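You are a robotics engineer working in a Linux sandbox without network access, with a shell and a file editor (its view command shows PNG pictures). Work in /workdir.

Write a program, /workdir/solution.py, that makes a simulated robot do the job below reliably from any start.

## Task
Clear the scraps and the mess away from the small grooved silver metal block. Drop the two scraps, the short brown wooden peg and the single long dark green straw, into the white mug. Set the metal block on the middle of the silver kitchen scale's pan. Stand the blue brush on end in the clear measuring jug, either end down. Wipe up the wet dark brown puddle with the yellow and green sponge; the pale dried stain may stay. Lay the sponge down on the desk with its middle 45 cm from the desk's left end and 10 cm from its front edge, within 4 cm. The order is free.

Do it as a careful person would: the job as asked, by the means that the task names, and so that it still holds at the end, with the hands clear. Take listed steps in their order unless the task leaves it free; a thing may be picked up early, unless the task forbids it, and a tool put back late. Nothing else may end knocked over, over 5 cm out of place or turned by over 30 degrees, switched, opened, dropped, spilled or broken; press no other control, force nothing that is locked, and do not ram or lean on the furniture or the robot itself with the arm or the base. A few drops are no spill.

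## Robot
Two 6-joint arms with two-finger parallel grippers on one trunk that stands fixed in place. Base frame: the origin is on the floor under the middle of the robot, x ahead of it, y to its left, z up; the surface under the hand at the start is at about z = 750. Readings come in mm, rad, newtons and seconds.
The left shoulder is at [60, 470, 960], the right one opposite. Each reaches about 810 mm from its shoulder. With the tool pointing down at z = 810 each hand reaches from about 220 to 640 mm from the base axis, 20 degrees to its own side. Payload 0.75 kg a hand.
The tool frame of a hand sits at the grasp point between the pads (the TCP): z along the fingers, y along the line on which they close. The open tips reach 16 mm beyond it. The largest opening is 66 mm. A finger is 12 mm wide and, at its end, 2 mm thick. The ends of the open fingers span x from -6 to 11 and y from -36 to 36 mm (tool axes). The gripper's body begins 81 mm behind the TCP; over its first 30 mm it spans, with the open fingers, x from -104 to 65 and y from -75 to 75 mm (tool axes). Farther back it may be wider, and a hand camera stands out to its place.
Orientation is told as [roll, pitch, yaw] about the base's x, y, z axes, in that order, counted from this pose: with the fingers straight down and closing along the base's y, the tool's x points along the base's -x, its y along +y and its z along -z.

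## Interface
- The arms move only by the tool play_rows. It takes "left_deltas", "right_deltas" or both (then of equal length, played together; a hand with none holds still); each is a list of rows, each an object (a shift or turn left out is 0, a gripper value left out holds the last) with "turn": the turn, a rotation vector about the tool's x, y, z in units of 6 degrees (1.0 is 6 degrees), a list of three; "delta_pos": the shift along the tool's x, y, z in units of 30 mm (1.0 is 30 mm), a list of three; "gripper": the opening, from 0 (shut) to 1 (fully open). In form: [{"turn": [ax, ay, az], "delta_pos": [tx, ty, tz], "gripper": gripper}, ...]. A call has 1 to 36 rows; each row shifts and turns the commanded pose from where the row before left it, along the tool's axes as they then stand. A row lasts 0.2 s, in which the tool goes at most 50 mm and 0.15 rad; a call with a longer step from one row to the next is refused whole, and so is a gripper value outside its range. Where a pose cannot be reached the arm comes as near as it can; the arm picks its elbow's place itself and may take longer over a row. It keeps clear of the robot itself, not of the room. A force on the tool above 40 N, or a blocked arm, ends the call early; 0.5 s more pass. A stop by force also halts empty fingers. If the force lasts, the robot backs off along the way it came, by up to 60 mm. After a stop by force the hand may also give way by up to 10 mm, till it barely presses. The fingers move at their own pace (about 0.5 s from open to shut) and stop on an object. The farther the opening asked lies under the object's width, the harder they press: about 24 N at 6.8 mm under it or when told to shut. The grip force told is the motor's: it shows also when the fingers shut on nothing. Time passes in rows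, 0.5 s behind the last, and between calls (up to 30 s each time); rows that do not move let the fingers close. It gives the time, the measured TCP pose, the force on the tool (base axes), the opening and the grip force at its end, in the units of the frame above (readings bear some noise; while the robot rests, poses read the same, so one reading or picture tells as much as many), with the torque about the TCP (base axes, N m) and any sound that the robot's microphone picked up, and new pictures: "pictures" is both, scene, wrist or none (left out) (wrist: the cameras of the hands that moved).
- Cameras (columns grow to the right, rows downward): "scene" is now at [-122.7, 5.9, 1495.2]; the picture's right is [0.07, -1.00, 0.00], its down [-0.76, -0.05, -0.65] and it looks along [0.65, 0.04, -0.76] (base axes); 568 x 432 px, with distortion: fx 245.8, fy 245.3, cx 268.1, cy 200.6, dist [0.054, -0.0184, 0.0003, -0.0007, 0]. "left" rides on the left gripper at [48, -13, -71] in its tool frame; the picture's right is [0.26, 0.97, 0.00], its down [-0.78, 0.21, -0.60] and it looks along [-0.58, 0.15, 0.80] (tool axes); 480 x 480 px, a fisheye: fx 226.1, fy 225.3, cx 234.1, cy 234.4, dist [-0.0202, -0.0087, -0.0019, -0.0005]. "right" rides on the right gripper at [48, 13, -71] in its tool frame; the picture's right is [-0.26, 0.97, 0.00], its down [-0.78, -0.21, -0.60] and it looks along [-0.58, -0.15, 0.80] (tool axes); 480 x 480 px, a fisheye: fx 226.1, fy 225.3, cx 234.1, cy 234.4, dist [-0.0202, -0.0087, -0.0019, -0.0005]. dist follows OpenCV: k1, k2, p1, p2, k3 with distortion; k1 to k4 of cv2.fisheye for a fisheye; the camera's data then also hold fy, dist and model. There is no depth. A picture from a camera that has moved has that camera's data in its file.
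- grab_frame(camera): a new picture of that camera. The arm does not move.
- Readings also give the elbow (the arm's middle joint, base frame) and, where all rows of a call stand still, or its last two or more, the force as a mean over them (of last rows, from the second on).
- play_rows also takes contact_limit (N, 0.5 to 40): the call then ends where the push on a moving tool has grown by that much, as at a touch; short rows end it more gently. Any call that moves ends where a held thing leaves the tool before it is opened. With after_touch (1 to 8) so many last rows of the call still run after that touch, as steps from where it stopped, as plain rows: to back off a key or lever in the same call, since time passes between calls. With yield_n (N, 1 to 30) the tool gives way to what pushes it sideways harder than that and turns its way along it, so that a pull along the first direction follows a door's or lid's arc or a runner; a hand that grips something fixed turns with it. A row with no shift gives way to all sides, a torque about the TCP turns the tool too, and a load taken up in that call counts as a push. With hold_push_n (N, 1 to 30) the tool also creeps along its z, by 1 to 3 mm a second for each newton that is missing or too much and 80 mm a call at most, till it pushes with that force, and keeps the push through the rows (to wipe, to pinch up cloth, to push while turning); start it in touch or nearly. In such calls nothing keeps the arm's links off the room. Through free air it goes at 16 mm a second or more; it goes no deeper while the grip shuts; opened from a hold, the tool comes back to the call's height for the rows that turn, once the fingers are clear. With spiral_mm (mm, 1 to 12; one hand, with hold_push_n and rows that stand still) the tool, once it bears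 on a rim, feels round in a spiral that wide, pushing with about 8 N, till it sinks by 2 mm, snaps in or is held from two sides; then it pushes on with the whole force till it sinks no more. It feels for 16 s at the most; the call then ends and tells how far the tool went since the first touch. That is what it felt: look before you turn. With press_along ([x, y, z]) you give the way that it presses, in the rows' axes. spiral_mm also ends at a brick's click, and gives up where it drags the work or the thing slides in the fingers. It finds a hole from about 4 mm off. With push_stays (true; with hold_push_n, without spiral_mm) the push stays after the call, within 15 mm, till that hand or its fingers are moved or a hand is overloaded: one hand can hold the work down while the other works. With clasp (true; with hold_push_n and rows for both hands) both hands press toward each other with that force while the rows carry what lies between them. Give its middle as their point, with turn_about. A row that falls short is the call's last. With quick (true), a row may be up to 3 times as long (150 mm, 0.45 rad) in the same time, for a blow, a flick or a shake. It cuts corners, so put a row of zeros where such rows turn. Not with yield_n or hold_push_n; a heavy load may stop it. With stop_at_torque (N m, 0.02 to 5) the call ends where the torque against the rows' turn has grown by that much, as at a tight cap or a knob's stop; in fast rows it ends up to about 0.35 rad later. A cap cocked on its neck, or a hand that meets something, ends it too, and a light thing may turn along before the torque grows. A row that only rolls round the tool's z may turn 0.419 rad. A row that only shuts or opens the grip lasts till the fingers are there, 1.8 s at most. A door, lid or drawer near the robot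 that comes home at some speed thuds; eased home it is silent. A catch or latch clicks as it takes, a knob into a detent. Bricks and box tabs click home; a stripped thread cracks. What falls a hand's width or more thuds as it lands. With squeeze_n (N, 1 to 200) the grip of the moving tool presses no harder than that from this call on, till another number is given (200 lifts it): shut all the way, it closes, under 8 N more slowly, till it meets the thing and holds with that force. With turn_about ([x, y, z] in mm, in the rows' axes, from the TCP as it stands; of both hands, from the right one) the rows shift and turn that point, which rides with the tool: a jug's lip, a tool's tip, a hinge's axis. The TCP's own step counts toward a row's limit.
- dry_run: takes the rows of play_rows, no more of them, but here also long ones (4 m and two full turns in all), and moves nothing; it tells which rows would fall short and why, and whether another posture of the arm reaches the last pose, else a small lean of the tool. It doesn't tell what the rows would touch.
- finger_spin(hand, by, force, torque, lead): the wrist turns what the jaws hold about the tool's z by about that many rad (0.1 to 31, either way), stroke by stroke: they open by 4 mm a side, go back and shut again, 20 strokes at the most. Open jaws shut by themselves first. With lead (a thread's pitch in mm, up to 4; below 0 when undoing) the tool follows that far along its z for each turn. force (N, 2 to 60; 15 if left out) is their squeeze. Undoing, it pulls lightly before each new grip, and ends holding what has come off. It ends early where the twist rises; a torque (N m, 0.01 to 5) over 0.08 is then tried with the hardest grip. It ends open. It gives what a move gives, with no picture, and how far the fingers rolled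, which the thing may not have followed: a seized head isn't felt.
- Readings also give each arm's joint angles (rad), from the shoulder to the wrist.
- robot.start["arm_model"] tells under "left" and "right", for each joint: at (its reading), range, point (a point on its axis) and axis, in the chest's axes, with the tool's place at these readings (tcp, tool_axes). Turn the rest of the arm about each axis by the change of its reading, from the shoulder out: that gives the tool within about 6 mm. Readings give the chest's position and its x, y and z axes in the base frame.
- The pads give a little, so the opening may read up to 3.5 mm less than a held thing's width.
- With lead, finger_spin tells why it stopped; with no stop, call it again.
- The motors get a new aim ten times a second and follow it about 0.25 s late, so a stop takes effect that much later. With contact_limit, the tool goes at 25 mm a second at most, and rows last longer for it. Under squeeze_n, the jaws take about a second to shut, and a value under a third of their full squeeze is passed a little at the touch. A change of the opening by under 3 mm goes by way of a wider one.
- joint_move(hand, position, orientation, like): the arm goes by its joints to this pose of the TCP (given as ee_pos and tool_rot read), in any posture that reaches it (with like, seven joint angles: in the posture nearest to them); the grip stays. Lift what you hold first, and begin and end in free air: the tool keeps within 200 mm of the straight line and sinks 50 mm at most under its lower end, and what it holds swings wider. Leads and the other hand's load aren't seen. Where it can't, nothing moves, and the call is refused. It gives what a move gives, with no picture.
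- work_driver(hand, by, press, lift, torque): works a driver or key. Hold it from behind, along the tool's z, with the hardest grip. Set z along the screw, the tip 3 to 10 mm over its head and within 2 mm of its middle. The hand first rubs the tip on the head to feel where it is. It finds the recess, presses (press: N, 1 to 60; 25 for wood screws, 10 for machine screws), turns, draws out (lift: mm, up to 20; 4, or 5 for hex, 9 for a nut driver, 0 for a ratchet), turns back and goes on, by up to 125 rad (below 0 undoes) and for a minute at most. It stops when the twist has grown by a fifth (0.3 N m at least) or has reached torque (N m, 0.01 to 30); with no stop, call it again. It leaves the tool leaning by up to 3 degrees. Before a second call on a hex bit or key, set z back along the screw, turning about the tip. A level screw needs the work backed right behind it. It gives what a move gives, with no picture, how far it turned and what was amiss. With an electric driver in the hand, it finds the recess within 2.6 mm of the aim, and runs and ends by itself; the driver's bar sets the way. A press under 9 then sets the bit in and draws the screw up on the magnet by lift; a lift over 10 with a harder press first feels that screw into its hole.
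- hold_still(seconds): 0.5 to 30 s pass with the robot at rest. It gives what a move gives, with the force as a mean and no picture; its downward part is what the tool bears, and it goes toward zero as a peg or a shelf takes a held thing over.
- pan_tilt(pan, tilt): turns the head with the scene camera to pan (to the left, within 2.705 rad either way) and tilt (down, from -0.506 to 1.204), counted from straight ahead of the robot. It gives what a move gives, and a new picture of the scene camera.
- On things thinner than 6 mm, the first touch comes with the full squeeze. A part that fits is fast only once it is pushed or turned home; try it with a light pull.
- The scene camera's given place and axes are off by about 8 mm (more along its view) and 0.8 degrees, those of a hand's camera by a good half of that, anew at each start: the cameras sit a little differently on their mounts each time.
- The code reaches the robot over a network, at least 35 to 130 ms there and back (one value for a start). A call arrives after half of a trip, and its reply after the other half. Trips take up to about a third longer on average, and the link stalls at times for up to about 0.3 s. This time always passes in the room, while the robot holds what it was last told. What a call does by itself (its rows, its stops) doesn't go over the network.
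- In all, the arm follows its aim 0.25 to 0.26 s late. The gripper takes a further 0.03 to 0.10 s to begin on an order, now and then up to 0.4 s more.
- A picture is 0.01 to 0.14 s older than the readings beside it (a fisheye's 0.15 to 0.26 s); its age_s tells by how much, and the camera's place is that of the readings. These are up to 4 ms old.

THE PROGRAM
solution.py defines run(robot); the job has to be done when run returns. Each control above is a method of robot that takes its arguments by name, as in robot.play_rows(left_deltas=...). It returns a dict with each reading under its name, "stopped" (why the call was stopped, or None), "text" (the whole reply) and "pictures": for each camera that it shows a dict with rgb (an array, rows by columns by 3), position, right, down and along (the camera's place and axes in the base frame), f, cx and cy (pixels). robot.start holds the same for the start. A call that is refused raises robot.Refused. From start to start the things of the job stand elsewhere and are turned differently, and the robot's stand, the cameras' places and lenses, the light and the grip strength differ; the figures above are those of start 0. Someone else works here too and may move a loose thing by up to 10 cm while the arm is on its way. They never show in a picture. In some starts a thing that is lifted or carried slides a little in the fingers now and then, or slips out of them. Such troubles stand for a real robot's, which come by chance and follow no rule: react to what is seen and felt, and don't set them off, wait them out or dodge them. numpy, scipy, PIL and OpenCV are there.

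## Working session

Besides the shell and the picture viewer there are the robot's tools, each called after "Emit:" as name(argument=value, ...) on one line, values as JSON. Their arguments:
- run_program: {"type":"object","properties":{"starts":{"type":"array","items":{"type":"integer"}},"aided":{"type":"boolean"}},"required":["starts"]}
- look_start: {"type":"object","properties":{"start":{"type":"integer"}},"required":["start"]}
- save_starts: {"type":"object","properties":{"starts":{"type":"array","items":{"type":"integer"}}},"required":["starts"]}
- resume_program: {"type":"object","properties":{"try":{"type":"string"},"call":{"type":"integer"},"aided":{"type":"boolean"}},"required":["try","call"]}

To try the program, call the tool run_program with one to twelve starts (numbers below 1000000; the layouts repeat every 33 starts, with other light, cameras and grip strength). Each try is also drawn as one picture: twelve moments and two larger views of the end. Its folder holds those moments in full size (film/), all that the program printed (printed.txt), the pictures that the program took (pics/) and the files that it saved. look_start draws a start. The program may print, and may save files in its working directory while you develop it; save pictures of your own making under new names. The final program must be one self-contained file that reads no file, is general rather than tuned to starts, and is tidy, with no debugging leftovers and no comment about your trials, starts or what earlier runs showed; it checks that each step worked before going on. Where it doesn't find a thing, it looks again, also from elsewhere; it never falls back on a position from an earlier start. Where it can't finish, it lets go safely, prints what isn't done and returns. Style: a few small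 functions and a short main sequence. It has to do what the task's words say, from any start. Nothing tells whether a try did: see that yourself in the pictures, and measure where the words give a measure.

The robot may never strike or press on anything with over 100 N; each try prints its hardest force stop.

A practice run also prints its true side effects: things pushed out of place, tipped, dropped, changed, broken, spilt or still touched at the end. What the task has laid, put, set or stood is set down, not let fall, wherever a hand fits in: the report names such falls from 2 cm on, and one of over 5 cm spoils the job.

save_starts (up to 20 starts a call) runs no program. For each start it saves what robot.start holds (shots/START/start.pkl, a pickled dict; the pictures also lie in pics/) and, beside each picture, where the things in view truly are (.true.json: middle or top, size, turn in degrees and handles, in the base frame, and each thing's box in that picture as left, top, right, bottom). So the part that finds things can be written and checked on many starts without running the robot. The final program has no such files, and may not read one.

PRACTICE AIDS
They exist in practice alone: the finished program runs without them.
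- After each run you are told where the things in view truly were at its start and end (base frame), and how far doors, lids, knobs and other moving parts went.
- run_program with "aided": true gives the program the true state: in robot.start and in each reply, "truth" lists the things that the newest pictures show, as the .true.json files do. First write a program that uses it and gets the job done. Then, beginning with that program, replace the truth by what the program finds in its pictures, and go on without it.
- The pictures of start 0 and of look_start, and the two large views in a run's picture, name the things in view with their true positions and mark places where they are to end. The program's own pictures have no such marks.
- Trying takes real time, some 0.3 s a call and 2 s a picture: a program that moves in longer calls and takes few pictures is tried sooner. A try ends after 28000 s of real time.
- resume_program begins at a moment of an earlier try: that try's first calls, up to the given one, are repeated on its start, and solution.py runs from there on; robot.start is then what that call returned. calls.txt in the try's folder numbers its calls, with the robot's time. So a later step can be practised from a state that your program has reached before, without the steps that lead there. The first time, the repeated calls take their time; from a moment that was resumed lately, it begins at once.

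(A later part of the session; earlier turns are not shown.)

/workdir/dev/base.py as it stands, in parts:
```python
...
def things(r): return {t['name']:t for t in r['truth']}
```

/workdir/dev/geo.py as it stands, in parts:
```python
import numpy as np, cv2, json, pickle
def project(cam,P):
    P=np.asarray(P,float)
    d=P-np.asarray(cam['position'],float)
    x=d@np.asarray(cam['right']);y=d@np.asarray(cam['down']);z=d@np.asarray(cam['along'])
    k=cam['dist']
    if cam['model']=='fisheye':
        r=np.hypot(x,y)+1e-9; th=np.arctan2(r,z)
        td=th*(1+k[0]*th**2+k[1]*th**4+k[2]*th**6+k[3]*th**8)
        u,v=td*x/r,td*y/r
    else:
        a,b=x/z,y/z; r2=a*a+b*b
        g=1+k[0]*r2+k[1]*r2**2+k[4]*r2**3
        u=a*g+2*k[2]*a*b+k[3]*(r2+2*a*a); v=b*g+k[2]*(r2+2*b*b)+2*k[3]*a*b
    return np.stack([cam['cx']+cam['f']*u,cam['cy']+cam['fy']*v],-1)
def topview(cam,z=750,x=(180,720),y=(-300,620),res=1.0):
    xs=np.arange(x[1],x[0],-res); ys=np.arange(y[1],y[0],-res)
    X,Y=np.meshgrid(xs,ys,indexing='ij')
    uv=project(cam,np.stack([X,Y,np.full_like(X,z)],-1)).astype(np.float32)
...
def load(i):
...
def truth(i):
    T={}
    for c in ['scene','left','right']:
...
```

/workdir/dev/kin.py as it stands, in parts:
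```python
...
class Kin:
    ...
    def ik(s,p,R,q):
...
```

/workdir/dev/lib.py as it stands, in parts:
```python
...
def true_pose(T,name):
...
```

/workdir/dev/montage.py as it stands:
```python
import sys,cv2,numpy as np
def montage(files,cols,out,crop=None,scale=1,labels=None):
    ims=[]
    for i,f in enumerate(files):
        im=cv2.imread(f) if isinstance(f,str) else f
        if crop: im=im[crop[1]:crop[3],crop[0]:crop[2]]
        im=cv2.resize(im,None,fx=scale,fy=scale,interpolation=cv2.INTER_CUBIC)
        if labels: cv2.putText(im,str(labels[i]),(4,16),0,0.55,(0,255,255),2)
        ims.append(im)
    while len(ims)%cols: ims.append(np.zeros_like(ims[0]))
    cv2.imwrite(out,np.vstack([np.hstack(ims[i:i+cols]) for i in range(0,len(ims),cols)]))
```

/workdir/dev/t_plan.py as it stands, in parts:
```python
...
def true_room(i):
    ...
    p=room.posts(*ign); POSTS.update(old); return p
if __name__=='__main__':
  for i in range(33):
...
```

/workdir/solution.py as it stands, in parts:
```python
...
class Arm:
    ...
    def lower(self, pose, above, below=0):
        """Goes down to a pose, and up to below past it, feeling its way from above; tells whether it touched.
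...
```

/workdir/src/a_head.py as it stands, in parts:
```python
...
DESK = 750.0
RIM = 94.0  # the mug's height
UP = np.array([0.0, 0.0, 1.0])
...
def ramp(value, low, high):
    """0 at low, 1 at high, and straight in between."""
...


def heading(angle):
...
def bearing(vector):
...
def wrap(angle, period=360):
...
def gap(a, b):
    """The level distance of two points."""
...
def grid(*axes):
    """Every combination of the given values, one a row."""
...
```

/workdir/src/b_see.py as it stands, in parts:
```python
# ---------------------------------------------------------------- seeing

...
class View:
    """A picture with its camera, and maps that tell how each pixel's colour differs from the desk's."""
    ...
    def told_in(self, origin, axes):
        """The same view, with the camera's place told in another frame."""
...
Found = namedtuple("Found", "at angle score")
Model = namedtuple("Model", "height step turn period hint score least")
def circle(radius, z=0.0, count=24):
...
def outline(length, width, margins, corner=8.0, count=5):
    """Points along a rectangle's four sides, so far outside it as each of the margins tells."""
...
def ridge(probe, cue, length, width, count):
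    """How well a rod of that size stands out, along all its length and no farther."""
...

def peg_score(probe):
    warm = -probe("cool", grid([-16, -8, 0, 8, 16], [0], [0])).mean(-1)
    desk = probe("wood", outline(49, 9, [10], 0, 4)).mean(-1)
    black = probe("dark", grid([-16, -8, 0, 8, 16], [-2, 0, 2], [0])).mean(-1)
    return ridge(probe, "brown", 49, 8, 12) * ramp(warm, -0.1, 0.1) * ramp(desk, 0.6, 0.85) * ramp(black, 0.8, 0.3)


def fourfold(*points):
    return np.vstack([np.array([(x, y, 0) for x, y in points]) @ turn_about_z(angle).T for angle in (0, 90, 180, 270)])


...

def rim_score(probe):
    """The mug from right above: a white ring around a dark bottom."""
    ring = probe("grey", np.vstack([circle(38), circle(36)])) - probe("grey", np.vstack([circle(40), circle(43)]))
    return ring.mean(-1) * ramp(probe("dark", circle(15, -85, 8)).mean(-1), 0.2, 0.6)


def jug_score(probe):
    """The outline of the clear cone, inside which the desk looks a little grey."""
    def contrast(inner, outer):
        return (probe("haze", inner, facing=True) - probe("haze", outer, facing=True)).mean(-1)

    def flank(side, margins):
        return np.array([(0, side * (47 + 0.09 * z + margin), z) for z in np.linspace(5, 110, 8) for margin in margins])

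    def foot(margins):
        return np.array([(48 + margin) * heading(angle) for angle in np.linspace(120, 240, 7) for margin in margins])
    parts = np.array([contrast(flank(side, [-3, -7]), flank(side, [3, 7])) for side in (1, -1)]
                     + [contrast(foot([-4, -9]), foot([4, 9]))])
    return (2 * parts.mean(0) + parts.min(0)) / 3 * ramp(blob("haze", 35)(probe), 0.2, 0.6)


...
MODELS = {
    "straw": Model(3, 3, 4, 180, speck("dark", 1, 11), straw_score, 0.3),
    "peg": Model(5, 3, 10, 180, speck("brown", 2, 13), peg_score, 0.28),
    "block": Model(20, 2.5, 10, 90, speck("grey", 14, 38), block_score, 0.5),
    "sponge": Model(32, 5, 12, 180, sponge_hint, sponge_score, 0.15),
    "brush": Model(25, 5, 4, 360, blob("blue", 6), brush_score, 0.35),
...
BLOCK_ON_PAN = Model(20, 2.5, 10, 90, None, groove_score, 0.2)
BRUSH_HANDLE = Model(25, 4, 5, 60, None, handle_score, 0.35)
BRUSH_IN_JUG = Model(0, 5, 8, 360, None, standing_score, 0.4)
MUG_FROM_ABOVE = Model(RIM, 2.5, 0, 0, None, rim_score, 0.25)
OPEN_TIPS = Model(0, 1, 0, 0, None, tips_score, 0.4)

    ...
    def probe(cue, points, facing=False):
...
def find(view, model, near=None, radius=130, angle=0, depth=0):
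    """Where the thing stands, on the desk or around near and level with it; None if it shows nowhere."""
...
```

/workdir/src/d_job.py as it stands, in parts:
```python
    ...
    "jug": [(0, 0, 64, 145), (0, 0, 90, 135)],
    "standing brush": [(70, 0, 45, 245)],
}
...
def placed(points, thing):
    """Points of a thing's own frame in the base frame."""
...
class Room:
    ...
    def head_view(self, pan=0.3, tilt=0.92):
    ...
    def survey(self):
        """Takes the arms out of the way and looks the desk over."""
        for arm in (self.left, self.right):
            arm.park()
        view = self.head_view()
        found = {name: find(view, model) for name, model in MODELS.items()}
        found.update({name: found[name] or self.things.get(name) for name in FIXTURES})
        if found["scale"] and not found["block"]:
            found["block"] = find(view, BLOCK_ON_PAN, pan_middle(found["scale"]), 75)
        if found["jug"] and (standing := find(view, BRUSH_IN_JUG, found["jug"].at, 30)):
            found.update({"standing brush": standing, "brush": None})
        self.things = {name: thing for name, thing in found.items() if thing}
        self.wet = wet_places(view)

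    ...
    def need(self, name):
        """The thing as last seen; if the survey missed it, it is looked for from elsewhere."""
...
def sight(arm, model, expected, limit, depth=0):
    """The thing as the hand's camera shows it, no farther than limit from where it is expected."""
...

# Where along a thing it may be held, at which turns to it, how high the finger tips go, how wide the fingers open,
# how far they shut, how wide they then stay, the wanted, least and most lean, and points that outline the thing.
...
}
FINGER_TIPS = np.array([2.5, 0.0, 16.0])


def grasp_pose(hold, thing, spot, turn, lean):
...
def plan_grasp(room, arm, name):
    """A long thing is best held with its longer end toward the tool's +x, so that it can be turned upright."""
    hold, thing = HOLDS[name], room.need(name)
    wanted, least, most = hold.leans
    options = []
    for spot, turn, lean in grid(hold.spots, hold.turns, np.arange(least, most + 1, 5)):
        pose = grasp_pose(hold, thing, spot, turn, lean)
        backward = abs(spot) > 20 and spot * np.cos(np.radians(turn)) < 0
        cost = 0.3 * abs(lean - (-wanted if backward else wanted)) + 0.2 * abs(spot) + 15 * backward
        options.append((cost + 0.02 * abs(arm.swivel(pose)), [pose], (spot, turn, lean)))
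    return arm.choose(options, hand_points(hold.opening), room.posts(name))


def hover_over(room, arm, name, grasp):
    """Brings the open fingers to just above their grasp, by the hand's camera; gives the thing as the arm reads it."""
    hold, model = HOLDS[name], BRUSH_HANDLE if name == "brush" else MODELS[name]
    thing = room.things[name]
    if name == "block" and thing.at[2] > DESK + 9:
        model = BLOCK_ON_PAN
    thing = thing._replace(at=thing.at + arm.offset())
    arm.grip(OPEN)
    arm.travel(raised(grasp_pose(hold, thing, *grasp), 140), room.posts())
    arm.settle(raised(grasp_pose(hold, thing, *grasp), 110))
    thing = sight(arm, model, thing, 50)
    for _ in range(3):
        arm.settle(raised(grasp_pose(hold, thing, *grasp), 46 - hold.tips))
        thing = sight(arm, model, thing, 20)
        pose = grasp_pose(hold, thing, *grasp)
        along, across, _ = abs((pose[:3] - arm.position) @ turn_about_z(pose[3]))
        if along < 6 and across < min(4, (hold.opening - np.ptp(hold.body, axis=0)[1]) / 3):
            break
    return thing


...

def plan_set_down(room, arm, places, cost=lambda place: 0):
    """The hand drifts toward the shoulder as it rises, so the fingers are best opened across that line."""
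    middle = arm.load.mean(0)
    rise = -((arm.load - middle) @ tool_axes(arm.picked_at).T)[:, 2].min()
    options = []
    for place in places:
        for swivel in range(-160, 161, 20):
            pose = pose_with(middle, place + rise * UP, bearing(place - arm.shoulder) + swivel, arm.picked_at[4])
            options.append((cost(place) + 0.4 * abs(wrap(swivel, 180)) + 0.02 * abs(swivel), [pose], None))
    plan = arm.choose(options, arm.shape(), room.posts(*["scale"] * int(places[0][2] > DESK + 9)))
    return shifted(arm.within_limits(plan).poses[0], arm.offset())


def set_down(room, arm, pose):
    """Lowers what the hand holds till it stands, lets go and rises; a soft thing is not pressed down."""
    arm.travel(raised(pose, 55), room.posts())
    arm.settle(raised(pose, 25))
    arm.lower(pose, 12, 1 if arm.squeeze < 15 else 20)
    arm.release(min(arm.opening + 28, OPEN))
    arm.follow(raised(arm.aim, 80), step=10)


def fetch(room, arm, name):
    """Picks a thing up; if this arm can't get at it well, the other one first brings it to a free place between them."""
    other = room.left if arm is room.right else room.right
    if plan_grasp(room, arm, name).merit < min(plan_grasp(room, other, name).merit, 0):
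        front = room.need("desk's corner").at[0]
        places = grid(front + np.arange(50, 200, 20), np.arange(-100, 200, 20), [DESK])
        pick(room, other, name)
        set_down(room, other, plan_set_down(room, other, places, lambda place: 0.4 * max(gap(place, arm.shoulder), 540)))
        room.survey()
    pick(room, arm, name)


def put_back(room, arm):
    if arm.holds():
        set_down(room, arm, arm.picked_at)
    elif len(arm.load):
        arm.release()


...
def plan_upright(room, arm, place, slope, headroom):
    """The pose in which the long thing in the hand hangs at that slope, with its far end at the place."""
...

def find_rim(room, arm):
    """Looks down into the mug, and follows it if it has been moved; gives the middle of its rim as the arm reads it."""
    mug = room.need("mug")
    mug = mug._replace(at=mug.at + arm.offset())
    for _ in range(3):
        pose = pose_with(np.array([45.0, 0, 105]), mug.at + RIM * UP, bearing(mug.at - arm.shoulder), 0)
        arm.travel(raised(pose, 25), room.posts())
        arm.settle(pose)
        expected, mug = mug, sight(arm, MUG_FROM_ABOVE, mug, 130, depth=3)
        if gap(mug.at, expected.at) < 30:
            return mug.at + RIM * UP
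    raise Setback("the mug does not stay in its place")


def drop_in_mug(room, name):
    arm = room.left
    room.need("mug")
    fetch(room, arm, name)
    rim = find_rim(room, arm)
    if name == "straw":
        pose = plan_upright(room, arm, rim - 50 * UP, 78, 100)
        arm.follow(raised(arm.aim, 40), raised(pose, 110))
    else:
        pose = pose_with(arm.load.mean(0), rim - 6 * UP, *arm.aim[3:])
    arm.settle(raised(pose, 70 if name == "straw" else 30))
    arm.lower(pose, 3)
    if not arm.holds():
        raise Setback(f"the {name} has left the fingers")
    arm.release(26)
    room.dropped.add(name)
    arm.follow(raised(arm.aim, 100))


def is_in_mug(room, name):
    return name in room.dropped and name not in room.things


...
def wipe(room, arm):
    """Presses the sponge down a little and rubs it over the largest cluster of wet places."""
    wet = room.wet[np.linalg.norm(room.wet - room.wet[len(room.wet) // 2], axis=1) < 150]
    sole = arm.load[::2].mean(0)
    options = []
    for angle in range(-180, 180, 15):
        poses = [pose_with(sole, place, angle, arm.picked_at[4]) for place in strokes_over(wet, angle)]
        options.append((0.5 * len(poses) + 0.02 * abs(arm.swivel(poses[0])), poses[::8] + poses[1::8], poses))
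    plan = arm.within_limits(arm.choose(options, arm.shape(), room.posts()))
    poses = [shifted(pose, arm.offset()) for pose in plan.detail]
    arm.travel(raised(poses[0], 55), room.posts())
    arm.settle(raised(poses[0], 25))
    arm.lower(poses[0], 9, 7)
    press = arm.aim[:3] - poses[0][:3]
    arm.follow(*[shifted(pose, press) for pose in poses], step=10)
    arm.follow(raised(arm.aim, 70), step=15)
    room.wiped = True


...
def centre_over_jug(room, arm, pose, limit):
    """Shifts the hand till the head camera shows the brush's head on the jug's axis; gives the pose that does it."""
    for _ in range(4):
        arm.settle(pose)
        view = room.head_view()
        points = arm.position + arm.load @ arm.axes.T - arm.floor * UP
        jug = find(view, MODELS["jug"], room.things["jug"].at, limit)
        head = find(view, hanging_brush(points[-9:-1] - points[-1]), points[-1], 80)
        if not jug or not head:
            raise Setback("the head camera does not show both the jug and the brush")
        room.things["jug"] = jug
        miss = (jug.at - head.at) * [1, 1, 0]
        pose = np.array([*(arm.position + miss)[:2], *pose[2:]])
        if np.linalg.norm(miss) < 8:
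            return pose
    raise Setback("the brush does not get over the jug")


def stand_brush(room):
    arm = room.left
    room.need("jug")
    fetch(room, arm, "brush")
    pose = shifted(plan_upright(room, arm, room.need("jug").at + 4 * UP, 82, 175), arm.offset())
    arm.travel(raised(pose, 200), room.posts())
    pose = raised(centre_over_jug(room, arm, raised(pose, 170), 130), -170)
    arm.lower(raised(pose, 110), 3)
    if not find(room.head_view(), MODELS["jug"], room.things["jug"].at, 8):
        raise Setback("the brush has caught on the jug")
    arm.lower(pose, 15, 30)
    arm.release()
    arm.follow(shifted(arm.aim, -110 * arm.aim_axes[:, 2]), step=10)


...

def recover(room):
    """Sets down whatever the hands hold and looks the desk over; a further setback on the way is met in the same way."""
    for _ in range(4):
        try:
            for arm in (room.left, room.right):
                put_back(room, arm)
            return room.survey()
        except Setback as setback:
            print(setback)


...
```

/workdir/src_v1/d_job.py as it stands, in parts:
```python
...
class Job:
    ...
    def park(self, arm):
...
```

View /workdir/view/m.png

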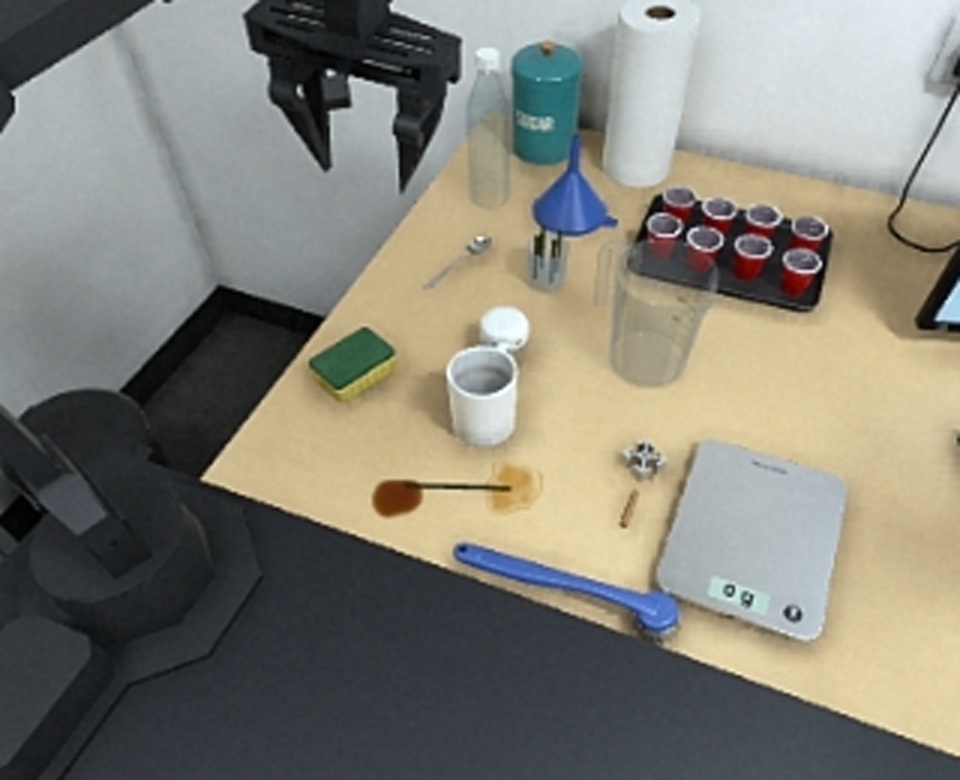

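```bash
cd /workdir && rm -rf src_v2 && cp -r src src_v2 && python - <<'E'
import re
p='src/b_see.py'; s=open(p).read()
old=s[s.index('def peg_score'):s.index('def fourfold')]
new='''def peg_score(probe):
    """A short brown rod; unlike a shadow at a thing's foot, it has the bare desk's hue on both sides."""
    rod = grid([-16, -8, 0, 8, 16], [-2, 0, 2], [0])
    brown = ramp(probe("cool", rod).mean(-1), 0.1, -0.1) * ramp(probe("dark", rod).mean(-1), 0.8, 0.3)
    desk = probe("wood", outline(49, 9, [10], 0, 4)).mean(-1)
    tint = np.maximum(*(abs(probe("cool", grid([-20, -7, 7, 20], [y], [0])).mean(-1)) for y in (-13, 13)))
    return ridge(probe, "brown", 49, 8, 12) * brown * ramp(desk, 0.6, 0.85) * (1 - 0.4 * ramp(tint, 0.05, 0.13))


'''
s=s.replace(old,new)
s=s.replace('straw_score, 0.3)','straw_score, 0.4)').replace('peg_score, 0.28)','peg_score, 0.27)').replace('block_score, 0.5)','block_score, 0.63)')
old=s[s.index('def rim_score'):s.index('def jug_score')]
new='''def ring_score(probe):
    """The mug's white rim, from close by."""
    return (probe("grey", np.vstack([circle(38), circle(36)])) - probe("grey", np.vstack([circle(40), circle(43)]))).mean(-1)


def rim_score(probe):
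    """The mug from right above: the rim around a dark bottom."""
    return ring_score(probe) * ramp(probe("dark", circle(15, -85, 8)).mean(-1), 0.2, 0.6)


'''
s=s.replace(old,new)
s=s.replace('OPEN_TIPS = Model','MUG_FROM_CLOSE = Model(RIM, 2, 0, 0, None, ring_score, 0.2)\nOPEN_TIPS = Model')
open(p,'w').write(s)
E
cat > src/c_move.py <<'E'
# ---------------------------------------------------------------- moving
# A pose is (x, y, z, angle, lean): the fingers close across the heading angle, and lean toward it.

OPEN = 66.0
FULL_SQUEEZE = 200
NOTHING = np.zeros((0, 3))
Plan = namedtuple("Plan", "merit poses detail")


class Setback(Exception):
    """A step did not go as it should."""


def tool_axes(pose):
    return Rotation.from_euler("ZY", [pose[3], -pose[4]], degrees=True).as_matrix() @ np.diag([-1.0, 1.0, -1.0])


def pose_with(point, place, angle, lean):
    """The pose that brings a point of the tool's frame to a place."""
    return np.array([*(place - tool_axes([0, 0, 0, angle, lean]) @ point), angle, lean])


def shifted(pose, shift):
    return np.array(pose, float) + [*shift, 0, 0]


def raised(pose, height):
    return shifted(pose, height * UP)


def hand_points(opening):
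    """Points on the fingers, their rail, the two cameras and the wrist, in the tool's frame."""
    fingers = [(x, side * (opening / 2 + thick), z) for side in (1, -1)
               for z, thick, ends in ((16, 3, (-5, 10)), (0, 11, (-11, 13)), (-25, 21, (-18, 17)), (-55, 28, (-26, 20)))
               for x in ends]
    return np.vstack([fingers, grid([-35, 28], [-75, -50, -25, 0, 25, 50, 75], [-77]), grid([-104, -70], [-22, 22], [-81, -125]),
                      grid([65], [-28, 0, 28], [-64, -90]), circle(50, -130, 8), circle(45, -200, 8)])


OPEN_HAND = hand_points(OPEN)


def clearance(pose, points, posts):
    """How far points of the tool's frame keep from upright posts, each (x, y, radius, top)."""
    points = pose[:3] + points @ tool_axes(pose).T
    beside = np.linalg.norm(points[:, None, :2] - posts[:, :2], axis=-1) - posts[:, 2]
    return np.maximum(beside, points[:, None, 2] - posts[:, 3]).min()


class Arm:
    """One arm. Its soft joints trail their aim, so the aim is taken up anew wherever the hand has come down to rest."""
    LINK, HAND, REACH, SWIVEL = 303.0, 200.0, 592.0, 163.0
    STAND_FRONT, STAND_TOP = 162.0, 878.0

    def __init__(self, robot, side):
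        self.robot, self.side = robot, side
        self.shoulder = np.add(robot.start["chest position"], robot.start["arm_model"][side]["point"][1])
        self.rest = np.array([250, 600 if side == "left" else -450, 1080, 0, 0], float)
        self.mount, self.mount_score = None, 0
        self.offsets = []
        self.load, self.picked_at = NOTHING, None
        self.read(robot.start)
        self.aim_where_it_is()

    def read(self, reply):
        self.position = np.array(reply[self.side + "_ee_pos"], float)
        self.axes = Rotation.from_euler("xyz", reply[self.side + "_tool_rot"]).as_matrix() @ np.diag([-1.0, 1.0, -1.0])
        self.opening = reply[self.side + "_grip_width"]
        self.squeeze = reply[self.side + "_grip_force"]

    def holds(self):
        return len(self.load) > 0 and self.opening > 2 and self.squeeze > 1.5

    def offset(self):
        """From a place as the head camera tells it to the same place as this arm reads it, learnt at each grasp."""
        return np.array([*np.median(self.offsets or [[0, 0]], 0), 0])

    def aim_where_it_is(self):
        angle = bearing(self.axes[:, 1]) - 90
        lean = np.degrees(np.arctan2(self.axes[:, 2] @ heading(angle), -self.axes[2, 2]))
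        self.aim, self.aim_axes = self.unwound([*self.position, angle, lean]), self.axes

    def to_wrist(self, pose):
        return pose[:3] - self.HAND * tool_axes(pose)[:, 2] - self.shoulder

    def swivel(self, pose):
        """How far the hand is turned from the way that the arm points."""
        return wrap(pose[3] - bearing(self.to_wrist(pose)))

    def unwound(self, pose):
        """The same pose, with its angle within half a turn of the way that the arm points."""
        pose = np.array(pose, float)
        pose[3] = bearing(self.to_wrist(pose)) + self.swivel(pose)
        return pose

    def within_reach(self, pose):
        """The nearest pose that neither overstretches nor overwinds the arm, and is clear of the robot's stand."""
        wrist = self.to_wrist(pose)
        waist = bearing(wrist)
        excess = np.hypot(*wrist[:2]) - np.sqrt(self.REACH ** 2 - wrist[2] ** 2)
        pose = shifted(pose, -max(excess, 0) * heading(waist))
        pose[3] = np.clip(pose[3], waist - self.SWIVEL, waist + self.SWIVEL)
        points = pose[:3] + OPEN_HAND @ tool_axes(pose).T
        pose[0] += np.max(self.STAND_FRONT - points[points[:, 2] < self.STAND_TOP, 0], initial=0)
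        return pose

    def strain(self, pose):
        """0 for an easy pose, more near the arm's limits or with the wrist stretched out, and infinite beyond them."""
        wrist = self.to_wrist(pose)
        distance, waist = np.linalg.norm(wrist), bearing(wrist)
        if not 170 < distance < self.REACH - 4 or abs(self.swivel(pose)) > self.SWIVEL - 8:
            return np.inf
        slope = np.arcsin(wrist[2] / distance) - np.arccos(distance / 2 / self.LINK)
        forearm, fingers = np.cos(slope) * heading(waist) + np.sin(slope) * UP, tool_axes(pose)[:, 2]
        bend = np.degrees(np.arccos(forearm @ fingers))
        hinge = np.cross(forearm, fingers)
        twist = np.degrees(np.arctan2(np.linalg.norm(np.cross(hinge, heading(waist + 90))), hinge @ heading(waist + 90)))
        if not 14 < bend < 118 or twist > 140:
            return np.inf
        cramp = gap(self.within_reach(self.unwound(pose)), pose)
        return 12 * ramp(distance, 550, self.REACH) + 12 * ramp(bend, 26, 14) + 8 * ramp(twist, 90, 140) + cramp

    def choose(self, options, shape, posts):
        """Of options, each (cost, poses, detail), the one that is easiest and leaves most room, as a plan."""
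        def plan(cost, poses, detail):
            cost += max(self.strain(pose) for pose in poses)
            room = min(clearance(pose, shape, posts) for pose in poses) if np.isfinite(cost) else 0
            return Plan(min(room, 30) + 2 * min(room, 10) - cost, poses, detail)
        return max((plan(*option) for option in options), key=lambda candidate: candidate.merit)

    def within_limits(self, plan):
        if not np.isfinite(plan.merit):
            raise Setback(f"the {self.side} arm does not reach that far")
        return plan

    def line(self, start, end, step):
        """Poses along the way from start to end, in steps that the arm can follow."""
        change = end - start
        count = np.ceil(max(np.linalg.norm(change[:3]) / step, np.linalg.norm(change[3:]) / 6, 1))
        return [self.within_reach(start + change * (i + 1) / count) for i in range(int(count))]

    def play(self, rows, **options):
        """Tells whether the arm got through all the rows."""
        reply = self.robot.play_rows(**{self.side + "_deltas": rows}, **options)
        self.read(reply)
        short = "out of reach" in reply["text"]
        if short or reply["stopped"]:
            self.aim_where_it_is()
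        if reply["stopped"]:
            raise Setback(f"the {self.side} arm was {reply['stopped']}")
        return not short

    def row_to(self, pose):
        turn = Rotation.from_matrix(self.aim_axes.T @ tool_axes(pose)).as_rotvec(degrees=True)
        shift = (pose - self.aim)[:3] @ self.aim_axes
        self.aim, self.aim_axes = pose, tool_axes(pose)
        return {"turn": list(turn / 6), "delta_pos": list(shift / 30)}

    def follow(self, way, **options):
        return all(self.play([self.row_to(pose) for pose in way[first:first + 36]], **options)
                   for first in range(0, len(way), 36))

    def go(self, pose, step=30):
        """Goes to a pose in a straight line; where the arm falls short on the way, it goes on from there."""
        pose = self.unwound(pose)
        for near_enough in (1, 12, 12):
            if np.linalg.norm(pose - self.aim) < near_enough or self.follow(self.line(self.aim, pose, step)):
                return
        raise Setback(f"the {self.side} arm does not get to its aim")

    def ease(self, pose):
        """Goes down slowly, which is when friction is least fickle."""
        self.go(pose, step=14)
        self.aim = np.array([*self.position, *self.aim[3:]])

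    def settle(self, pose):
        self.go(raised(pose, max(self.aim[2] - pose[2], 28)))
        self.ease(pose)

    def press(self, force, way):
        """Follows the way while the hand sinks till it pushes down with that force."""
        self.follow(way, hold_push_n=force, press_along=list(-UP @ self.aim_axes))
        self.aim = np.array([*self.position, *self.aim[3:]])

    def touch_down(self, force):
        for _ in range(8):
            height = self.position[2]
            self.press(force, [self.aim] * 10)
            if height - self.position[2] < 1.5 * force:
                return
        raise Setback(f"the {self.side} hand feels nothing under it")

    def grip(self, opening, squeeze=FULL_SQUEEZE):
        self.play([{"gripper": opening / OPEN}, {}, {}], squeeze_n=squeeze)

    def release(self, opening=OPEN):
        self.load = NOTHING
        self.grip(opening)

    def look(self):
        """The hand camera's view. Where the open finger tips show well, they tell how the camera sits on its mount."""
        view = View(self.robot.grab_frame(camera=self.side)["pictures"][self.side])
        in_tool = view.told_in(self.position, self.axes)
        tips = find(in_tool, OPEN_TIPS, (0, 0, 16), 9, depth=1.5) if self.opening > OPEN - 1 else None
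        if tips and tips.score > self.mount_score:
            self.mount, self.mount_score = in_tool.position - tips.at + 16 * UP, tips.score
        if self.mount_score:
            view.position = self.position + self.axes @ self.mount
        return view

    def shape(self):
        return np.vstack([hand_points(self.opening), self.load])

    def travel(self, pose, posts):
        """Rises as far as the things in the way need, and goes over to the pose or to above it."""
        pose, shape, posts = self.unwound(pose), self.shape(), np.vstack([posts, [0, 0, 2000, DESK + 25]])
        for height in np.arange(DESK, 1250, 20):
            start, end = (raised(corner, max(height - corner[2], 0)) for corner in (self.aim, pose))
            if all(clearance(passing, shape, posts) > 55 for passing in [start] + self.line(start, end, 20)):
                break
        self.go(start, step=20)
        self.go(end)
E
python - <<'E'
p='/workdir/src/d_job.py'; s=open(p).read()
def sub(a,b,new):
    global s
    i=s.index(a); j=s.index(b,i); s=s[:i]+new+s[j:]
s=s.replace('''        for arm in (self.left, self.right):
            arm.park()
        view = self.head_view()''','''        view = self.head_view()''').replace('"""Takes the arms out of the way and looks the desk over."""','"""Looks the desk over."""')
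s=s.replace("            arm.park()\n            yield view","            arm.travel(arm.rest, self.posts())\n            yield view")
sub('# Where along a thing it may be held','FINGER_TIPS','''# Where along a thing it may be held, at which turns to it, how high the finger tips go, how wide the fingers open, how
# hard they squeeze, how wide they may then stay, the wanted, least and most lean, and points that outline the thing.
Hold = namedtuple("Hold", "spots turns tips opening squeeze widths leans body")
HOLDS = {
    "block": Hold([0], [0, 90, 180, 270], 0, 60, FULL_SQUEEZE, (33, 42), (0, -20, 25), grid([-19, 19], [-19, 19], [0, 20])),
    "peg": Hold([0, -8, 8], [0, 180], 0, 28, FULL_SQUEEZE, (4, 12), (0, -20, 30), grid([-25, 0, 25], [0], [4])),
    "straw": Hold([-30, 30, -40, 40, -50, 50], [0, 180], 0, 26, FULL_SQUEEZE, (2, 10), (-15, -25, 25),
                  grid([-61, -30, 0, 30, 61], [0], [3])),
    "sponge": Hold([0, -12, 12], [0, 180], 12, OPEN, 8, (15, 58), (0, -20, 20), grid([-45, 0, 45], [-30, 30], [0, 32])),
    "brush": Hold([-85], [0, 180], 0, 48, FULL_SQUEEZE, (19, 29), (-15, -20, 20),
                  [(x, 0, np.interp(x, [-125, -65, 20, 100], [15, 18, 27, 36])) for x in range(-125, 120, 12)] + [(125, 0, 21)]),
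}
''')
s=s.replace("options.append((cost + 0.02 * abs(arm.swivel(pose)), [pose], (spot, turn, lean)))","options.append((cost + 0.02 * abs(arm.swivel(pose)), [pose, raised(pose, 130)], (spot, turn, lean)))")
sub('def hover_over','def plan_set_down','''def home_in(arm, name, thing, grasp, height, limit, tolerance):
    """Hovers with the finger tips at that height over the thing's foot, till the hand's camera shows it under them."""
    hold, model = HOLDS[name], BRUSH_HANDLE if name == "brush" else MODELS[name]
    if name == "block" and thing.at[2] > DESK + 12:
        model = BLOCK_ON_PAN
    for _ in range(3):
        arm.settle(raised(grasp_pose(hold, thing, *grasp), height - hold.tips))
        thing = sight(arm, model, thing, limit, depth=2 if name in ("block", "sponge") else 0)
        if gap(grasp_pose(hold, thing, *grasp), arm.position) < tolerance:
            break
    return thing


def hover_over(room, arm, name, grasp):
    """Brings the open fingers to just above their grasp; gives the thing as the arm reads it.

    The hand leans otherwise than it reads, so the thing seems to drift as the hand comes down; that drift is carried on.
    """
    hold, thing = HOLDS[name], room.things[name]
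    thing = thing._replace(at=thing.at + arm.offset())
    arm.travel(raised(grasp_pose(hold, thing, *grasp), 140), room.posts())
    far = home_in(arm, name, thing, grasp, 115, 50, 16)
    near = home_in(arm, name, far, grasp, 48, 25, 7)
    drift = (grasp_pose(hold, near, *grasp) - grasp_pose(hold, far, *grasp))[:3] * [1, 1, 0] / (115 - 48)
    return near._replace(at=near.at + drift * (48 - MODELS[name].height))


def pick(room, arm, name):
    hold, grasp = HOLDS[name], arm.within_limits(plan_grasp(room, arm, name)).detail
    arm.release()
    thing = hover_over(room, arm, name, grasp)
    pose = grasp_pose(hold, thing, *grasp)
    arm.grip(hold.opening)
    arm.ease(raised(pose, 36 - hold.tips))
    arm.ease(raised(pose, 18))
    if hold.tips:
        arm.ease(pose)
    else:
        arm.touch_down(6)
        thing = thing._replace(at=thing.at + (arm.position[2] - pose[2]) * UP)
        if arm.position[2] > pose[2] + 16:
            raise Setback(f"the fingers landed on something beside the {name}")
    arm.load = (placed(hold.body, thing) - arm.position) @ tool_axes(pose)
    arm.picked_at = np.array([*arm.position, *pose[3:]])
    arm.grip(0, hold.squeeze)
    if not hold.widths[0] < arm.opening < hold.widths[1]:
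        arm.release(hold.opening)
        raise Setback(f"the fingers missed the {name}")
    arm.offsets.append((thing.at - room.things.pop(name).at)[:2])


''')
s=s.replace("+ 0.02 * abs(swivel), [pose], None))","+ 0.02 * abs(swivel), [pose, raised(pose, 100)], None))")
sub('def set_down','def fetch','''def set_down(room, arm, pose):
    """Lowers what the hand holds till it stands, lets go and rises; a soft thing is hardly pressed."""
    arm.travel(raised(pose, 60), room.posts())
    arm.settle(raised(pose, 32))
    arm.ease(raised(pose, 16))
    arm.touch_down(2 if arm.squeeze < 15 else 5)
    arm.release(OPEN if arm.squeeze < 15 else min(arm.opening + 28, OPEN))
    arm.go(raised(arm.aim, 80), step=10)


''')
s=s.replace('''540)))
        room.survey()''','''540)))
        other.travel(other.rest, room.posts())
        room.survey()''')
sub('def put_back','# ------','''def put_back(room, arm):
    if arm.holds():
        set_down(room, arm, arm.picked_at)


''')
sub('def find_rim','def is_in_mug','''def find_rim(room, arm):
    """Looks down into the mug, and follows it if it has been moved; gives the mug as the arm reads it."""
    mug = room.need("mug")
    mug = mug._replace(at=mug.at + arm.offset())
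    for _ in range(3):
        pose = pose_with(np.array([45.0, 0, 105]), mug.at + RIM * UP, bearing(mug.at - arm.shoulder), 0)
        arm.travel(raised(pose, 25), room.posts())
        arm.settle(pose)
        expected, mug = mug, sight(arm, MUG_FROM_ABOVE, mug, 130, depth=3)
        if gap(mug.at, expected.at) < 30:
            break
    arm.settle(pose_with(np.array([20.0, 0, 55]), mug.at + RIM * UP, *arm.aim[3:]))
    return sight(arm, MUG_FROM_CLOSE, mug, 25, depth=2)


def drop_in_mug(room, name):
    arm = room.left
    room.need("mug")
    fetch(room, arm, name)
    rim = find_rim(room, arm).at + RIM * UP
    if name == "straw":
        pose = plan_upright(room, arm, rim - 50 * UP, 78, 100)
        arm.travel(raised(pose, 110), room.posts())
        arm.settle(raised(pose, 70))
    else:
        pose = pose_with(arm.load.mean(0), rim - 6 * UP, *arm.aim[3:])
        arm.settle(raised(pose, 22))
    arm.ease(pose)
    if not arm.holds():
        raise Setback(f"the {name} has left the fingers")
    arm.release(26)
    room.dropped.add(name)
    arm.go(raised(arm.aim, 100), step=20)


''')
s=s.replace('''    arm.travel(raised(poses[0], 55), room.posts())
    arm.settle(raised(poses[0], 25))
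    arm.lower(poses[0], 9, 7)
    press = arm.aim[:3] - poses[0][:3]
    arm.follow(*[shifted(pose, press) for pose in poses], step=10)
    arm.follow(raised(arm.aim, 70), step=15)
''','''    arm.travel(raised(poses[0], 60), room.posts())
    arm.settle(raised(poses[0], 30))
    arm.ease(raised(poses[0], 12))
    arm.touch_down(4)
    corners = [arm.aim] + [arm.unwound(raised(pose, arm.aim[2] - pose[2])) for pose in poses]
    arm.press(4, [pose for start, end in zip(corners, corners[1:]) for pose in arm.line(start, end, 10)])
''').replace("arm.travel(raised(pose, 55), room.posts())\n        room.wet","arm.travel(raised(pose, 60), room.posts())\n        room.wet")
s=s.replace("arm.load @ arm.axes.T - arm.floor * UP","arm.load @ arm.axes.T")
s=s.replace("arm.lower(raised(pose, 110), 3)","arm.ease(raised(pose, 110))").replace("    arm.lower(pose, 15, 30)\n","    arm.ease(raised(pose, 60))\n    arm.ease(raised(pose, 22))\n    arm.touch_down(4)\n")
s=s.replace("arm.follow(shifted(arm.aim, -110","arm.go(shifted(arm.aim, -110")
sub('def recover','def run','''def attempt(room, action, *arguments):
    """Tells whether an action went through without a setback."""
    try:
        action(*arguments)
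    except (Setback, room.robot.Refused) as setback:
        print(setback)
        return False
    return True


def recover(room):
    """Sets down whatever the hands hold, takes them out of the head camera's way and looks the desk over."""
    for arm in (room.left, room.right):
        any(attempt(room, put_back, room, arm) for _ in range(3))
        if len(arm.load):
            attempt(room, arm.release)
        any(attempt(room, arm.travel, arm.rest, room.posts()) for _ in range(3))
    room.survey()


def see_to(room, step, checks, tries):
    """Does a step, and again if need be, till the pictures show that it has worked."""
    for _ in range(tries):
        if all(check(room) for check in checks.values()):
            return
        attempt(room, step, room)
        recover(room)


''')
open(p,'w').write(s)
E
grep -n "follow\|lower\|park\|floor" src/d_job.py; python - <<'E'
import pickle,numpy as np
Z=np.array([[*pickle.load(open(f'/workdir/shots/{i}/start.pkl','rb'))[h+'_ee_pos']] for i in range(73) for h in('left','right')]); print(Z.min(0),Z.max(0))
E
```

```text
239:    """Looks down into the mug, and follows it if it has been moved; gives the mug as the arm reads it."""
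[ 257.5 -470.9 1079.1] [ 433.6  471.4 1205.1]
```

```bash
cd /workdir && python - <<'E'
p='/workdir/src/c_move.py'; s=open(p).read()
def sub(a,b,new):
    global s
    i=s.index(a); j=s.index(b,i); s=s[:i]+new+s[j:]
s=s.replace('''def hand_points''','''def subdivided(poses, shift, turn):
    """Poses along the lines from the first pose through the others, at most that shift and that turn apart."""
    way = []
    for start, end in zip(poses, poses[1:]):
        count = max(np.linalg.norm((end - start)[:3]) / shift, np.linalg.norm((end - start)[3:]) / turn, 1)
        way += list(np.linspace(start, end, int(np.ceil(count)) + 1)[1:])
    return way


def hand_points''',1)
s=s.replace('''        points = pose[:3] + OPEN_HAND @ tool_axes(pose).T
        pose[0] += np.max(self.STAND_FRONT - points[points[:, 2] < self.STAND_TOP, 0], initial=0)
''','''        x, _, z = (pose[:3] + OPEN_HAND @ tool_axes(pose).T).T
        pose[0] += np.max(self.STAND_FRONT - x - np.maximum(z - self.STAND_TOP, 0), initial=0)
''')
sub('    def line(self','    def row_to','''    def way(self, poses, step):
        """Poses along the lines from the first pose through the others, in steps that the arm can follow."""
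        return subdivided(poses[:1] + [self.within_reach(pose) for pose in subdivided(poses, step, 6)], 45, 8)

    def play(self, rows, **options):
        """Tells whether the arm got through all the rows."""
        try:
            reply = self.robot.play_rows(**{self.side + "_deltas": rows}, **options)
        except self.robot.Refused as refusal:
            reply = {**self.robot.hold_still(seconds=0.5), "stopped": f"refused a move: {refusal}"}
        self.read(reply)
        short = "out of reach" in reply["text"]
        if short or reply["stopped"]:
            self.aim_where_it_is()
        if reply["stopped"]:
            raise Setback(f"the {self.side} arm was {reply['stopped']}")
        return not short

''')
s=s.replace("self.follow(self.line(self.aim, pose, step))","self.follow(self.way([self.aim, pose], step))").replace("[start] + self.line(start, end, 20)","[start] + self.way([start, end], 20)")
open(p,'w').write(s)
p='/workdir/src/d_job.py'; s=open(p).read()
s=s.replace('''    corners = [arm.aim] + [arm.unwound(raised(pose, arm.aim[2] - pose[2])) for pose in poses]
    arm.press(4, [pose for start, end in zip(corners, corners[1:]) for pose in arm.line(start, end, 10)])
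''','''    arm.press(4, arm.way([arm.aim] + [arm.unwound(raised(pose, arm.aim[2] - pose[2])) for pose in poses], 10))
''')
sub('def home_in','def pick','''def hover_over(room, arm, name, grasp):
    """Brings the open fingers to just above their grasp, by the hand's camera; gives the thing as the arm reads it.

    The hand leans otherwise than it reads, so the thing seems to drift as the hand comes down; that drift is carried on.
    """
    hold, thing = HOLDS[name], room.things[name]
    on_pan = name == "block" and thing.at[2] > DESK + 9
    model = BLOCK_ON_PAN if on_pan else BRUSH_HANDLE if name == "brush" else MODELS[name]
    thing = thing._replace(at=thing.at + arm.offset())
    arm.travel(raised(grasp_pose(hold, thing, *grasp), 140), room.posts())
    seen = []
    for height, limit, tolerance in ((HIGH_LOOK, 50, 16), (LOW_LOOK, 25, 7)):
        for _ in range(3):
            arm.settle(raised(grasp_pose(hold, thing, *grasp), height - hold.tips))
            thing = sight(arm, model, thing, limit, depth=2 if name in ("block", "sponge") else 0)
            if gap(grasp_pose(hold, thing, *grasp), arm.position) < tolerance:
                break
        seen.append(grasp_pose(hold, thing, *grasp)[:3] * [1, 1, 0])
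    return thing._replace(at=thing.at + (seen[1] - seen[0]) * (LOW_LOOK - model.height) / (HIGH_LOOK - LOW_LOOK))


''')
s=s.replace("FINGER_TIPS = np.array([2.5, 0.0, 16.0])","FINGER_TIPS = np.array([2.5, 0.0, 16.0])\nHIGH_LOOK, LOW_LOOK = 115, 48  # how high the finger tips hover")
sub('def attempt','def recover','''def attempt(action, *arguments):
    """Tells whether an action went through without a setback."""
    try:
        action(*arguments)
    except Setback as setback:
        print(setback)
        return False
    return True


''')
s=s.replace("attempt(room, ","attempt(")
open(p,'w').write(s)
E
cat > dev/fake.py <<'E'
"""kinematic dry test of the whole flow on true layouts"""
from lib import *
from kin import Kin
from t_plan import true_room,true_posts
import lib
G=lib.__dict__
class Fake:
    class Refused(Exception): pass
    def __init__(s,i):
        s.i=i; s.start=geo.load(i); s.K={h:Kin(s.start,h) for h in('left','right')}; s.q={h:s.K[h].at.copy() for h in s.K}
        s.P={h:(np.array(s.start[h+'_ee_pos']),Rotation.from_euler('xyz',s.start[h+'_tool_rot']).as_matrix()@np.diag([-1.,1,-1])) for h in s.K}
        s.w={h:66. for h in s.K}; s.held={h:None for h in s.K}; s.log=[]; s.n=0; s.t=0; s.room=None
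        s.world={n:t for n,t in true_room(i)[0].things.items()}; s.wet=True; s.margin=(999,); s.rate=(0,); s.near=(999,)
    def reply(s,text=''):
        r={'text':text,'stopped':None,'pictures':{k:None for k in('scene','left','right')}}; s.n+=1
        for h in s.K:
            r[h+'_ee_pos']=s.P[h][0].copy(); r[h+'_tool_rot']=Rotation.from_matrix(s.P[h][1]@np.diag([-1.,1,-1])).as_euler('xyz'); r[h+'_grip_width']=s.w[h]; r[h+'_grip_force']=(8 if s.held[h]=='sponge' else 33) if s.held[h] else 0
        return r
    def pan_tilt(s,**k): return s.reply()
    grab_frame=hold_still=pan_tilt
    def play_rows(s,hold_push_n=None,squeeze_n=None,press_along=None,**k):
        h=list(k)[0].split('_')[0]; rows=k[h+'_deltas']; assert 1<=len(rows)<=36; arm=getattr(s.room,h); s.t+=.5+.2*len(rows)
        for row in rows:
            p,R=s.P[h]; d=np.array(row.get('delta_pos',[0,0,0]))*30; w=np.radians(np.array(row.get('turn',[0,0,0]))*6)
            assert np.linalg.norm(d)<=50 and np.linalg.norm(w)<=.15
            p=p+R@d; R=R@Rotation.from_rotvec(w).as_matrix()
            if hold_push_n:
                low=(p+np.vstack([FINGER_TIPS,arm.load])@R.T)[:,2].min()-(768 if np.abs(p-s.world['scale'].at)[:2].max()<80 else 750)
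                p=p-UP*np.clip(low,0,.4*hold_push_n)
                if s.held[h]=='sponge' and d.any(): s.wet=False
            q,e=s.K[h].ik(p,R,s.q[h]); m=np.degrees(np.minimum(q-s.K[h].rng[:,0],s.K[h].rng[:,1]-q))
            s.margin=min(s.margin,(round(m.min()),int(m.argmin())+1,s.n,s.held[h] or '-')); s.rate=max(s.rate,(round(np.degrees(abs(q-s.q[h]).max())),s.n,s.held[h] or '-'))
            if e>2: s.log.append(f'ik{s.n}:{e:.0f}')
            s.q[h]=q; s.P[h]=(p,R)
            if 'gripper' in row:
                if row['gripper']==0:
                    n=min((n for n in HOLDS if n in s.world),key=lambda n:gap(placed([-85*(n=='brush'),0,0],s.world[n]),p)); s.held[h]=n; s.w[h]=np.mean(HOLDS[n].widths); s.was=(s.world.pop(n),p,R)
                else:
                    s.w[h]=row['gripper']*66; n=s.held[h]; s.held[h]=None
                    if n:
                        t,p0,R0=s.was; at=p+R@R0.T@(t.at-p0); a=bearing(R@R0.T@heading(t.angle))
                        if n=='brush' and p[2]>850: s.world['standing brush']=s.world['jug']
                        elif p[2]<825: s.world[n]=Found(np.array([*at[:2],768 if at[2]>760 else 750]),a,1)
        return s.reply()
def go(i):
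    F=Fake(i); names={id(m):n for n,m in MODELS.items()}; names.update({id(BLOCK_ON_PAN):'block',id(BRUSH_HANDLE):'brush',id(BRUSH_IN_JUG):'standing brush',id(MUG_FROM_ABOVE):'mug',id(MUG_FROM_CLOSE):'mug'})
    def find(view,model,near=None,*a,**k):
        if id(model) not in names: return Found(np.array(near),0,1)
        return F.world.get(names[id(model)])
    G['find']=find; G['View']=lambda p:None; G['Arm'].look=lambda s:F.pan_tilt()
    c=true_pose(geo.truth(i),'puddle')[0]; W=grid(np.arange(-27,28,3),np.arange(-27,28,3),[0]); W=W[np.hypot(*W[:,:2].T)<27]+[c[0],c[1],750]
    G['wet_places']=lambda v:W if F.wet else NOTHING
    G['print']=lambda *a:F.log.append(f'#{F.n} '+' '.join(map(str,a)))
    R0=G.setdefault('Room0',G['Room'])
    def mk(robot): F.room=R0(robot); return F.room
    G['Room']=mk; t=time.time(); G['run'](F); G['Room']=R0
    return f'{i:2d} calls {F.n} t {F.t:.0f} cpu {time.time()-t:.0f} margin {F.margin} rate {F.rate} {F.log[:5]}'
if __name__=='__main__':
    from multiprocessing import Pool
    with Pool(2) as p:
        for l in p.imap(go,[int(a) for a in sys.argv[1:]] or range(33)): print(l,flush=True)
E
timeout 570 python dev/fake.py
```

```text
 0 calls 166 t 272 cpu 3 margin (15, 2, 37, '-') rate (16, 152, 'brush') ['#166 All done.']
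 1 calls 143 t 229 cpu 2 margin (10, 2, 13, '-') rate (14, 4, '-') ['#143 All done.']
 2 calls 143 t 219 cpu 2 margin (8, 2, 13, '-') rate (15, 141, '-') ['#143 All done.']
 3 calls 252 t 375 cpu 2 margin (10, 2, 36, '-') rate (15, 1, '-') ['#127 the left arm does not reach that far', '#150 the left arm does not reach that far', '#173 the left arm does not reach that far', '#196 the left arm does not reach that far', '#219 the left arm does not reach that far']
 4 calls 141 t 215 cpu 2 margin (9, 2, 13, '-') rate (19, 139, '-') ['#141 All done.']
 5 calls 143 t 216 cpu 2 margin (8, 2, 13, '-') rate (21, 129, 'brush') ['#143 All done.']
 6 calls 165 t 265 cpu 4 margin (13, 5, 16, 'block') rate (15, 151, 'brush') ['#165 All done.']
 7 calls 166 t 251 cpu 4 margin (10, 2, 37, '-') rate (20, 152, 'brush') ['#166 All done.']
 8 calls 165 t 281 cpu 4 margin (11, 5, 16, 'block') rate (18, 1, '-') ['#165 All done.']
 9 calls 166 t 262 cpu 4 margin (12, 5, 16, 'block') rate (15, 152, 'brush') ['#166 All done.']
10 calls 165 t 280 cpu 4 margin (9, 5, 16, 'block') rate (24, 151, 'brush') ['#165 All done.']
11 calls 169 t 276 cpu 4 margin (14, 2, 133, 'sponge') rate (31, 1, '-') ['#169 All done.']
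12 calls 141 t 222 cpu 2 margin (13, 2, 35, '-') rate (14, 1, '-') ['#141 All done.']
13 calls 143 t 224 cpu 2 margin (10, 5, 128, 'brush') rate (13, 27, '-') ['#143 All done.']
14 calls 166 t 256 cpu 4 margin (13, 5, 0, '-') rate (19, 152, 'brush') ['#166 All done.']
15 calls 167 t 269 cpu 4 margin (8, 2, 20, 'block') rate (16, 25, '-') ['#167 All done.']
16 calls 167 t 277 cpu 4 margin (16, 2, 37, '-') rate (17, 153, 'brush') ['#167 All done.']
17 calls 142 t 227 cpu 2 margin (13, 2, 13, '-') rate (16, 128, 'brush') ['#142 All done.']
18 calls 141 t 218 cpu 2 margin (9, 2, 13, '-') rate (16, 1, '-') ['#141 All done.']
19 calls 166 t 265 cpu 3 margin (8, 2, 36, '-') rate (18, 152, 'brush') ['#166 All done.']
20 calls 142 t 220 cpu 2 margin (10, 2, 13, '-') rate (20, 1, '-') ['#142 All done.']
21 calls 165 t 258 cpu 4 margin (10, 2, 37, '-') rate (19, 151, 'brush') ['#165 All done.']
22 calls 165 t 269 cpu 3 margin (9, 2, 36, '-') rate (18, 151, 'brush') ['#165 All done.']
23 calls 166 t 252 cpu 3 margin (13, 2, 37, '-') rate (18, 164, '-') ['#166 All done.']
24 calls 142 t 225 cpu 2 margin (9, 2, 13, '-') rate (16, 128, 'brush') ['#142 All done.']
25 calls 141 t 235 cpu 2 margin (8, 2, 13, '-') rate (16, 127, 'brush') ['#141 All done.']
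26 calls 169 t 264 cpu 3 margin (11, 2, 37, '-') rate (20, 155, 'brush') ['#169 All done.']
27 calls 144 t 229 cpu 2 margin (11, 2, 36, '-') rate (12, 142, '-') ['#144 All done.']
28 calls 142 t 232 cpu 2 margin (14, 2, 13, '-') rate (16, 66, 'straw') ['#142 All done.']
29 calls 143 t 231 cpu 2 margin (11, 2, 13, '-') rate (16, 129, 'brush') ['#143 All done.']
30 calls 166 t 251 cpu 3 margin (10, 2, 37, '-') rate (21, 152, 'brush') ['#166 All done.']
31 calls 167 t 256 cpu 4 margin (10, 2, 37, '-') rate (27, 1, '-') ['#167 All done.']
32 calls 166 t 266 cpu 3 margin (20, 2, 37, '-') rate (16, 152, 'brush') ['#166 All done.']
```

```bash
cd /workdir && cat > dev/t_up.py <<'E'
from lib import *
from t_plan import true_room
for i in range(33):
    room,T=true_room(i); arm=room.left; hold=HOLDS['brush']; b=room.things['brush']; jug=room.things['jug']
    for n in('block','peg','straw','sponge'): del room.things[n]
    g=plan_grasp(room,arm,'brush'); pose=g.poses[0]; arm.load=(placed(hold.body,b)-pose[:3])@tool_axes(pose); del room.things['brush']; arm.opening=24
    out=[]
    for slope in (82,75,68):
        old=arm.within_limits; arm.within_limits=lambda p:(out.append((slope,round(p.merit),p.poses[0][3:].round().tolist(),round(np.linalg.norm(arm.to_wrist(p.poses[1]))))),p)[1]
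        plan_upright(room,arm,jug.at+4*UP,slope,175); arm.within_limits=old
    print(i,'jug',jug.at[:2].round(),'brush x',b.at[0],np.array(g.detail),round(g.merit),round(arm.swivel(pose)),out)
E
python dev/t_up.py
```

```text
0 jug [525. 102.] brush x 240.0 [-85. 180. -10.] 29 148 [(82, 47, [-80.0, 73.0], 541), (75, 49, [-70.0, 66.0], 553), (68, 41, [-60.0, 59.0], 577)]Traceback (most recent call last):
  File "/workdir/dev/t_up.py", line 10, in <module>
    plan_upright(room,arm,jug.at+4*UP,slope,175); arm.within_limits=old
    ~~~~~~~~~~~~^^^^^^^^^^^^^^^^^^^^^^^^^^^^^^^^
  File "/workdir/src/d_job.py", line 230, in plan_upright
    return arm.within_limits(arm.choose(options, hand_points(arm.opening), room.posts())).poses[0]
           ~~~~~~~~~~~~~~~~~^^^^^^^^^^^^^^^^^^^^^^^^^^^^^^^^^^^^^^^^^^^^^^^^^^^^^^^^^^^^^
  File "/workdir/dev/t_up.py", line 9, in <lambda>
    old=arm.within_limits; arm.within_limits=lambda p:(out.append((slope,round(p.merit),p.poses[0][3:].round().tolist(),round(np.linalg.norm(arm.to_wrist(p.poses[1]))))),p)[1]
                                                                         ~~~~~^^^^^^^^^
OverflowError: cannot convert float infinity to integer
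```

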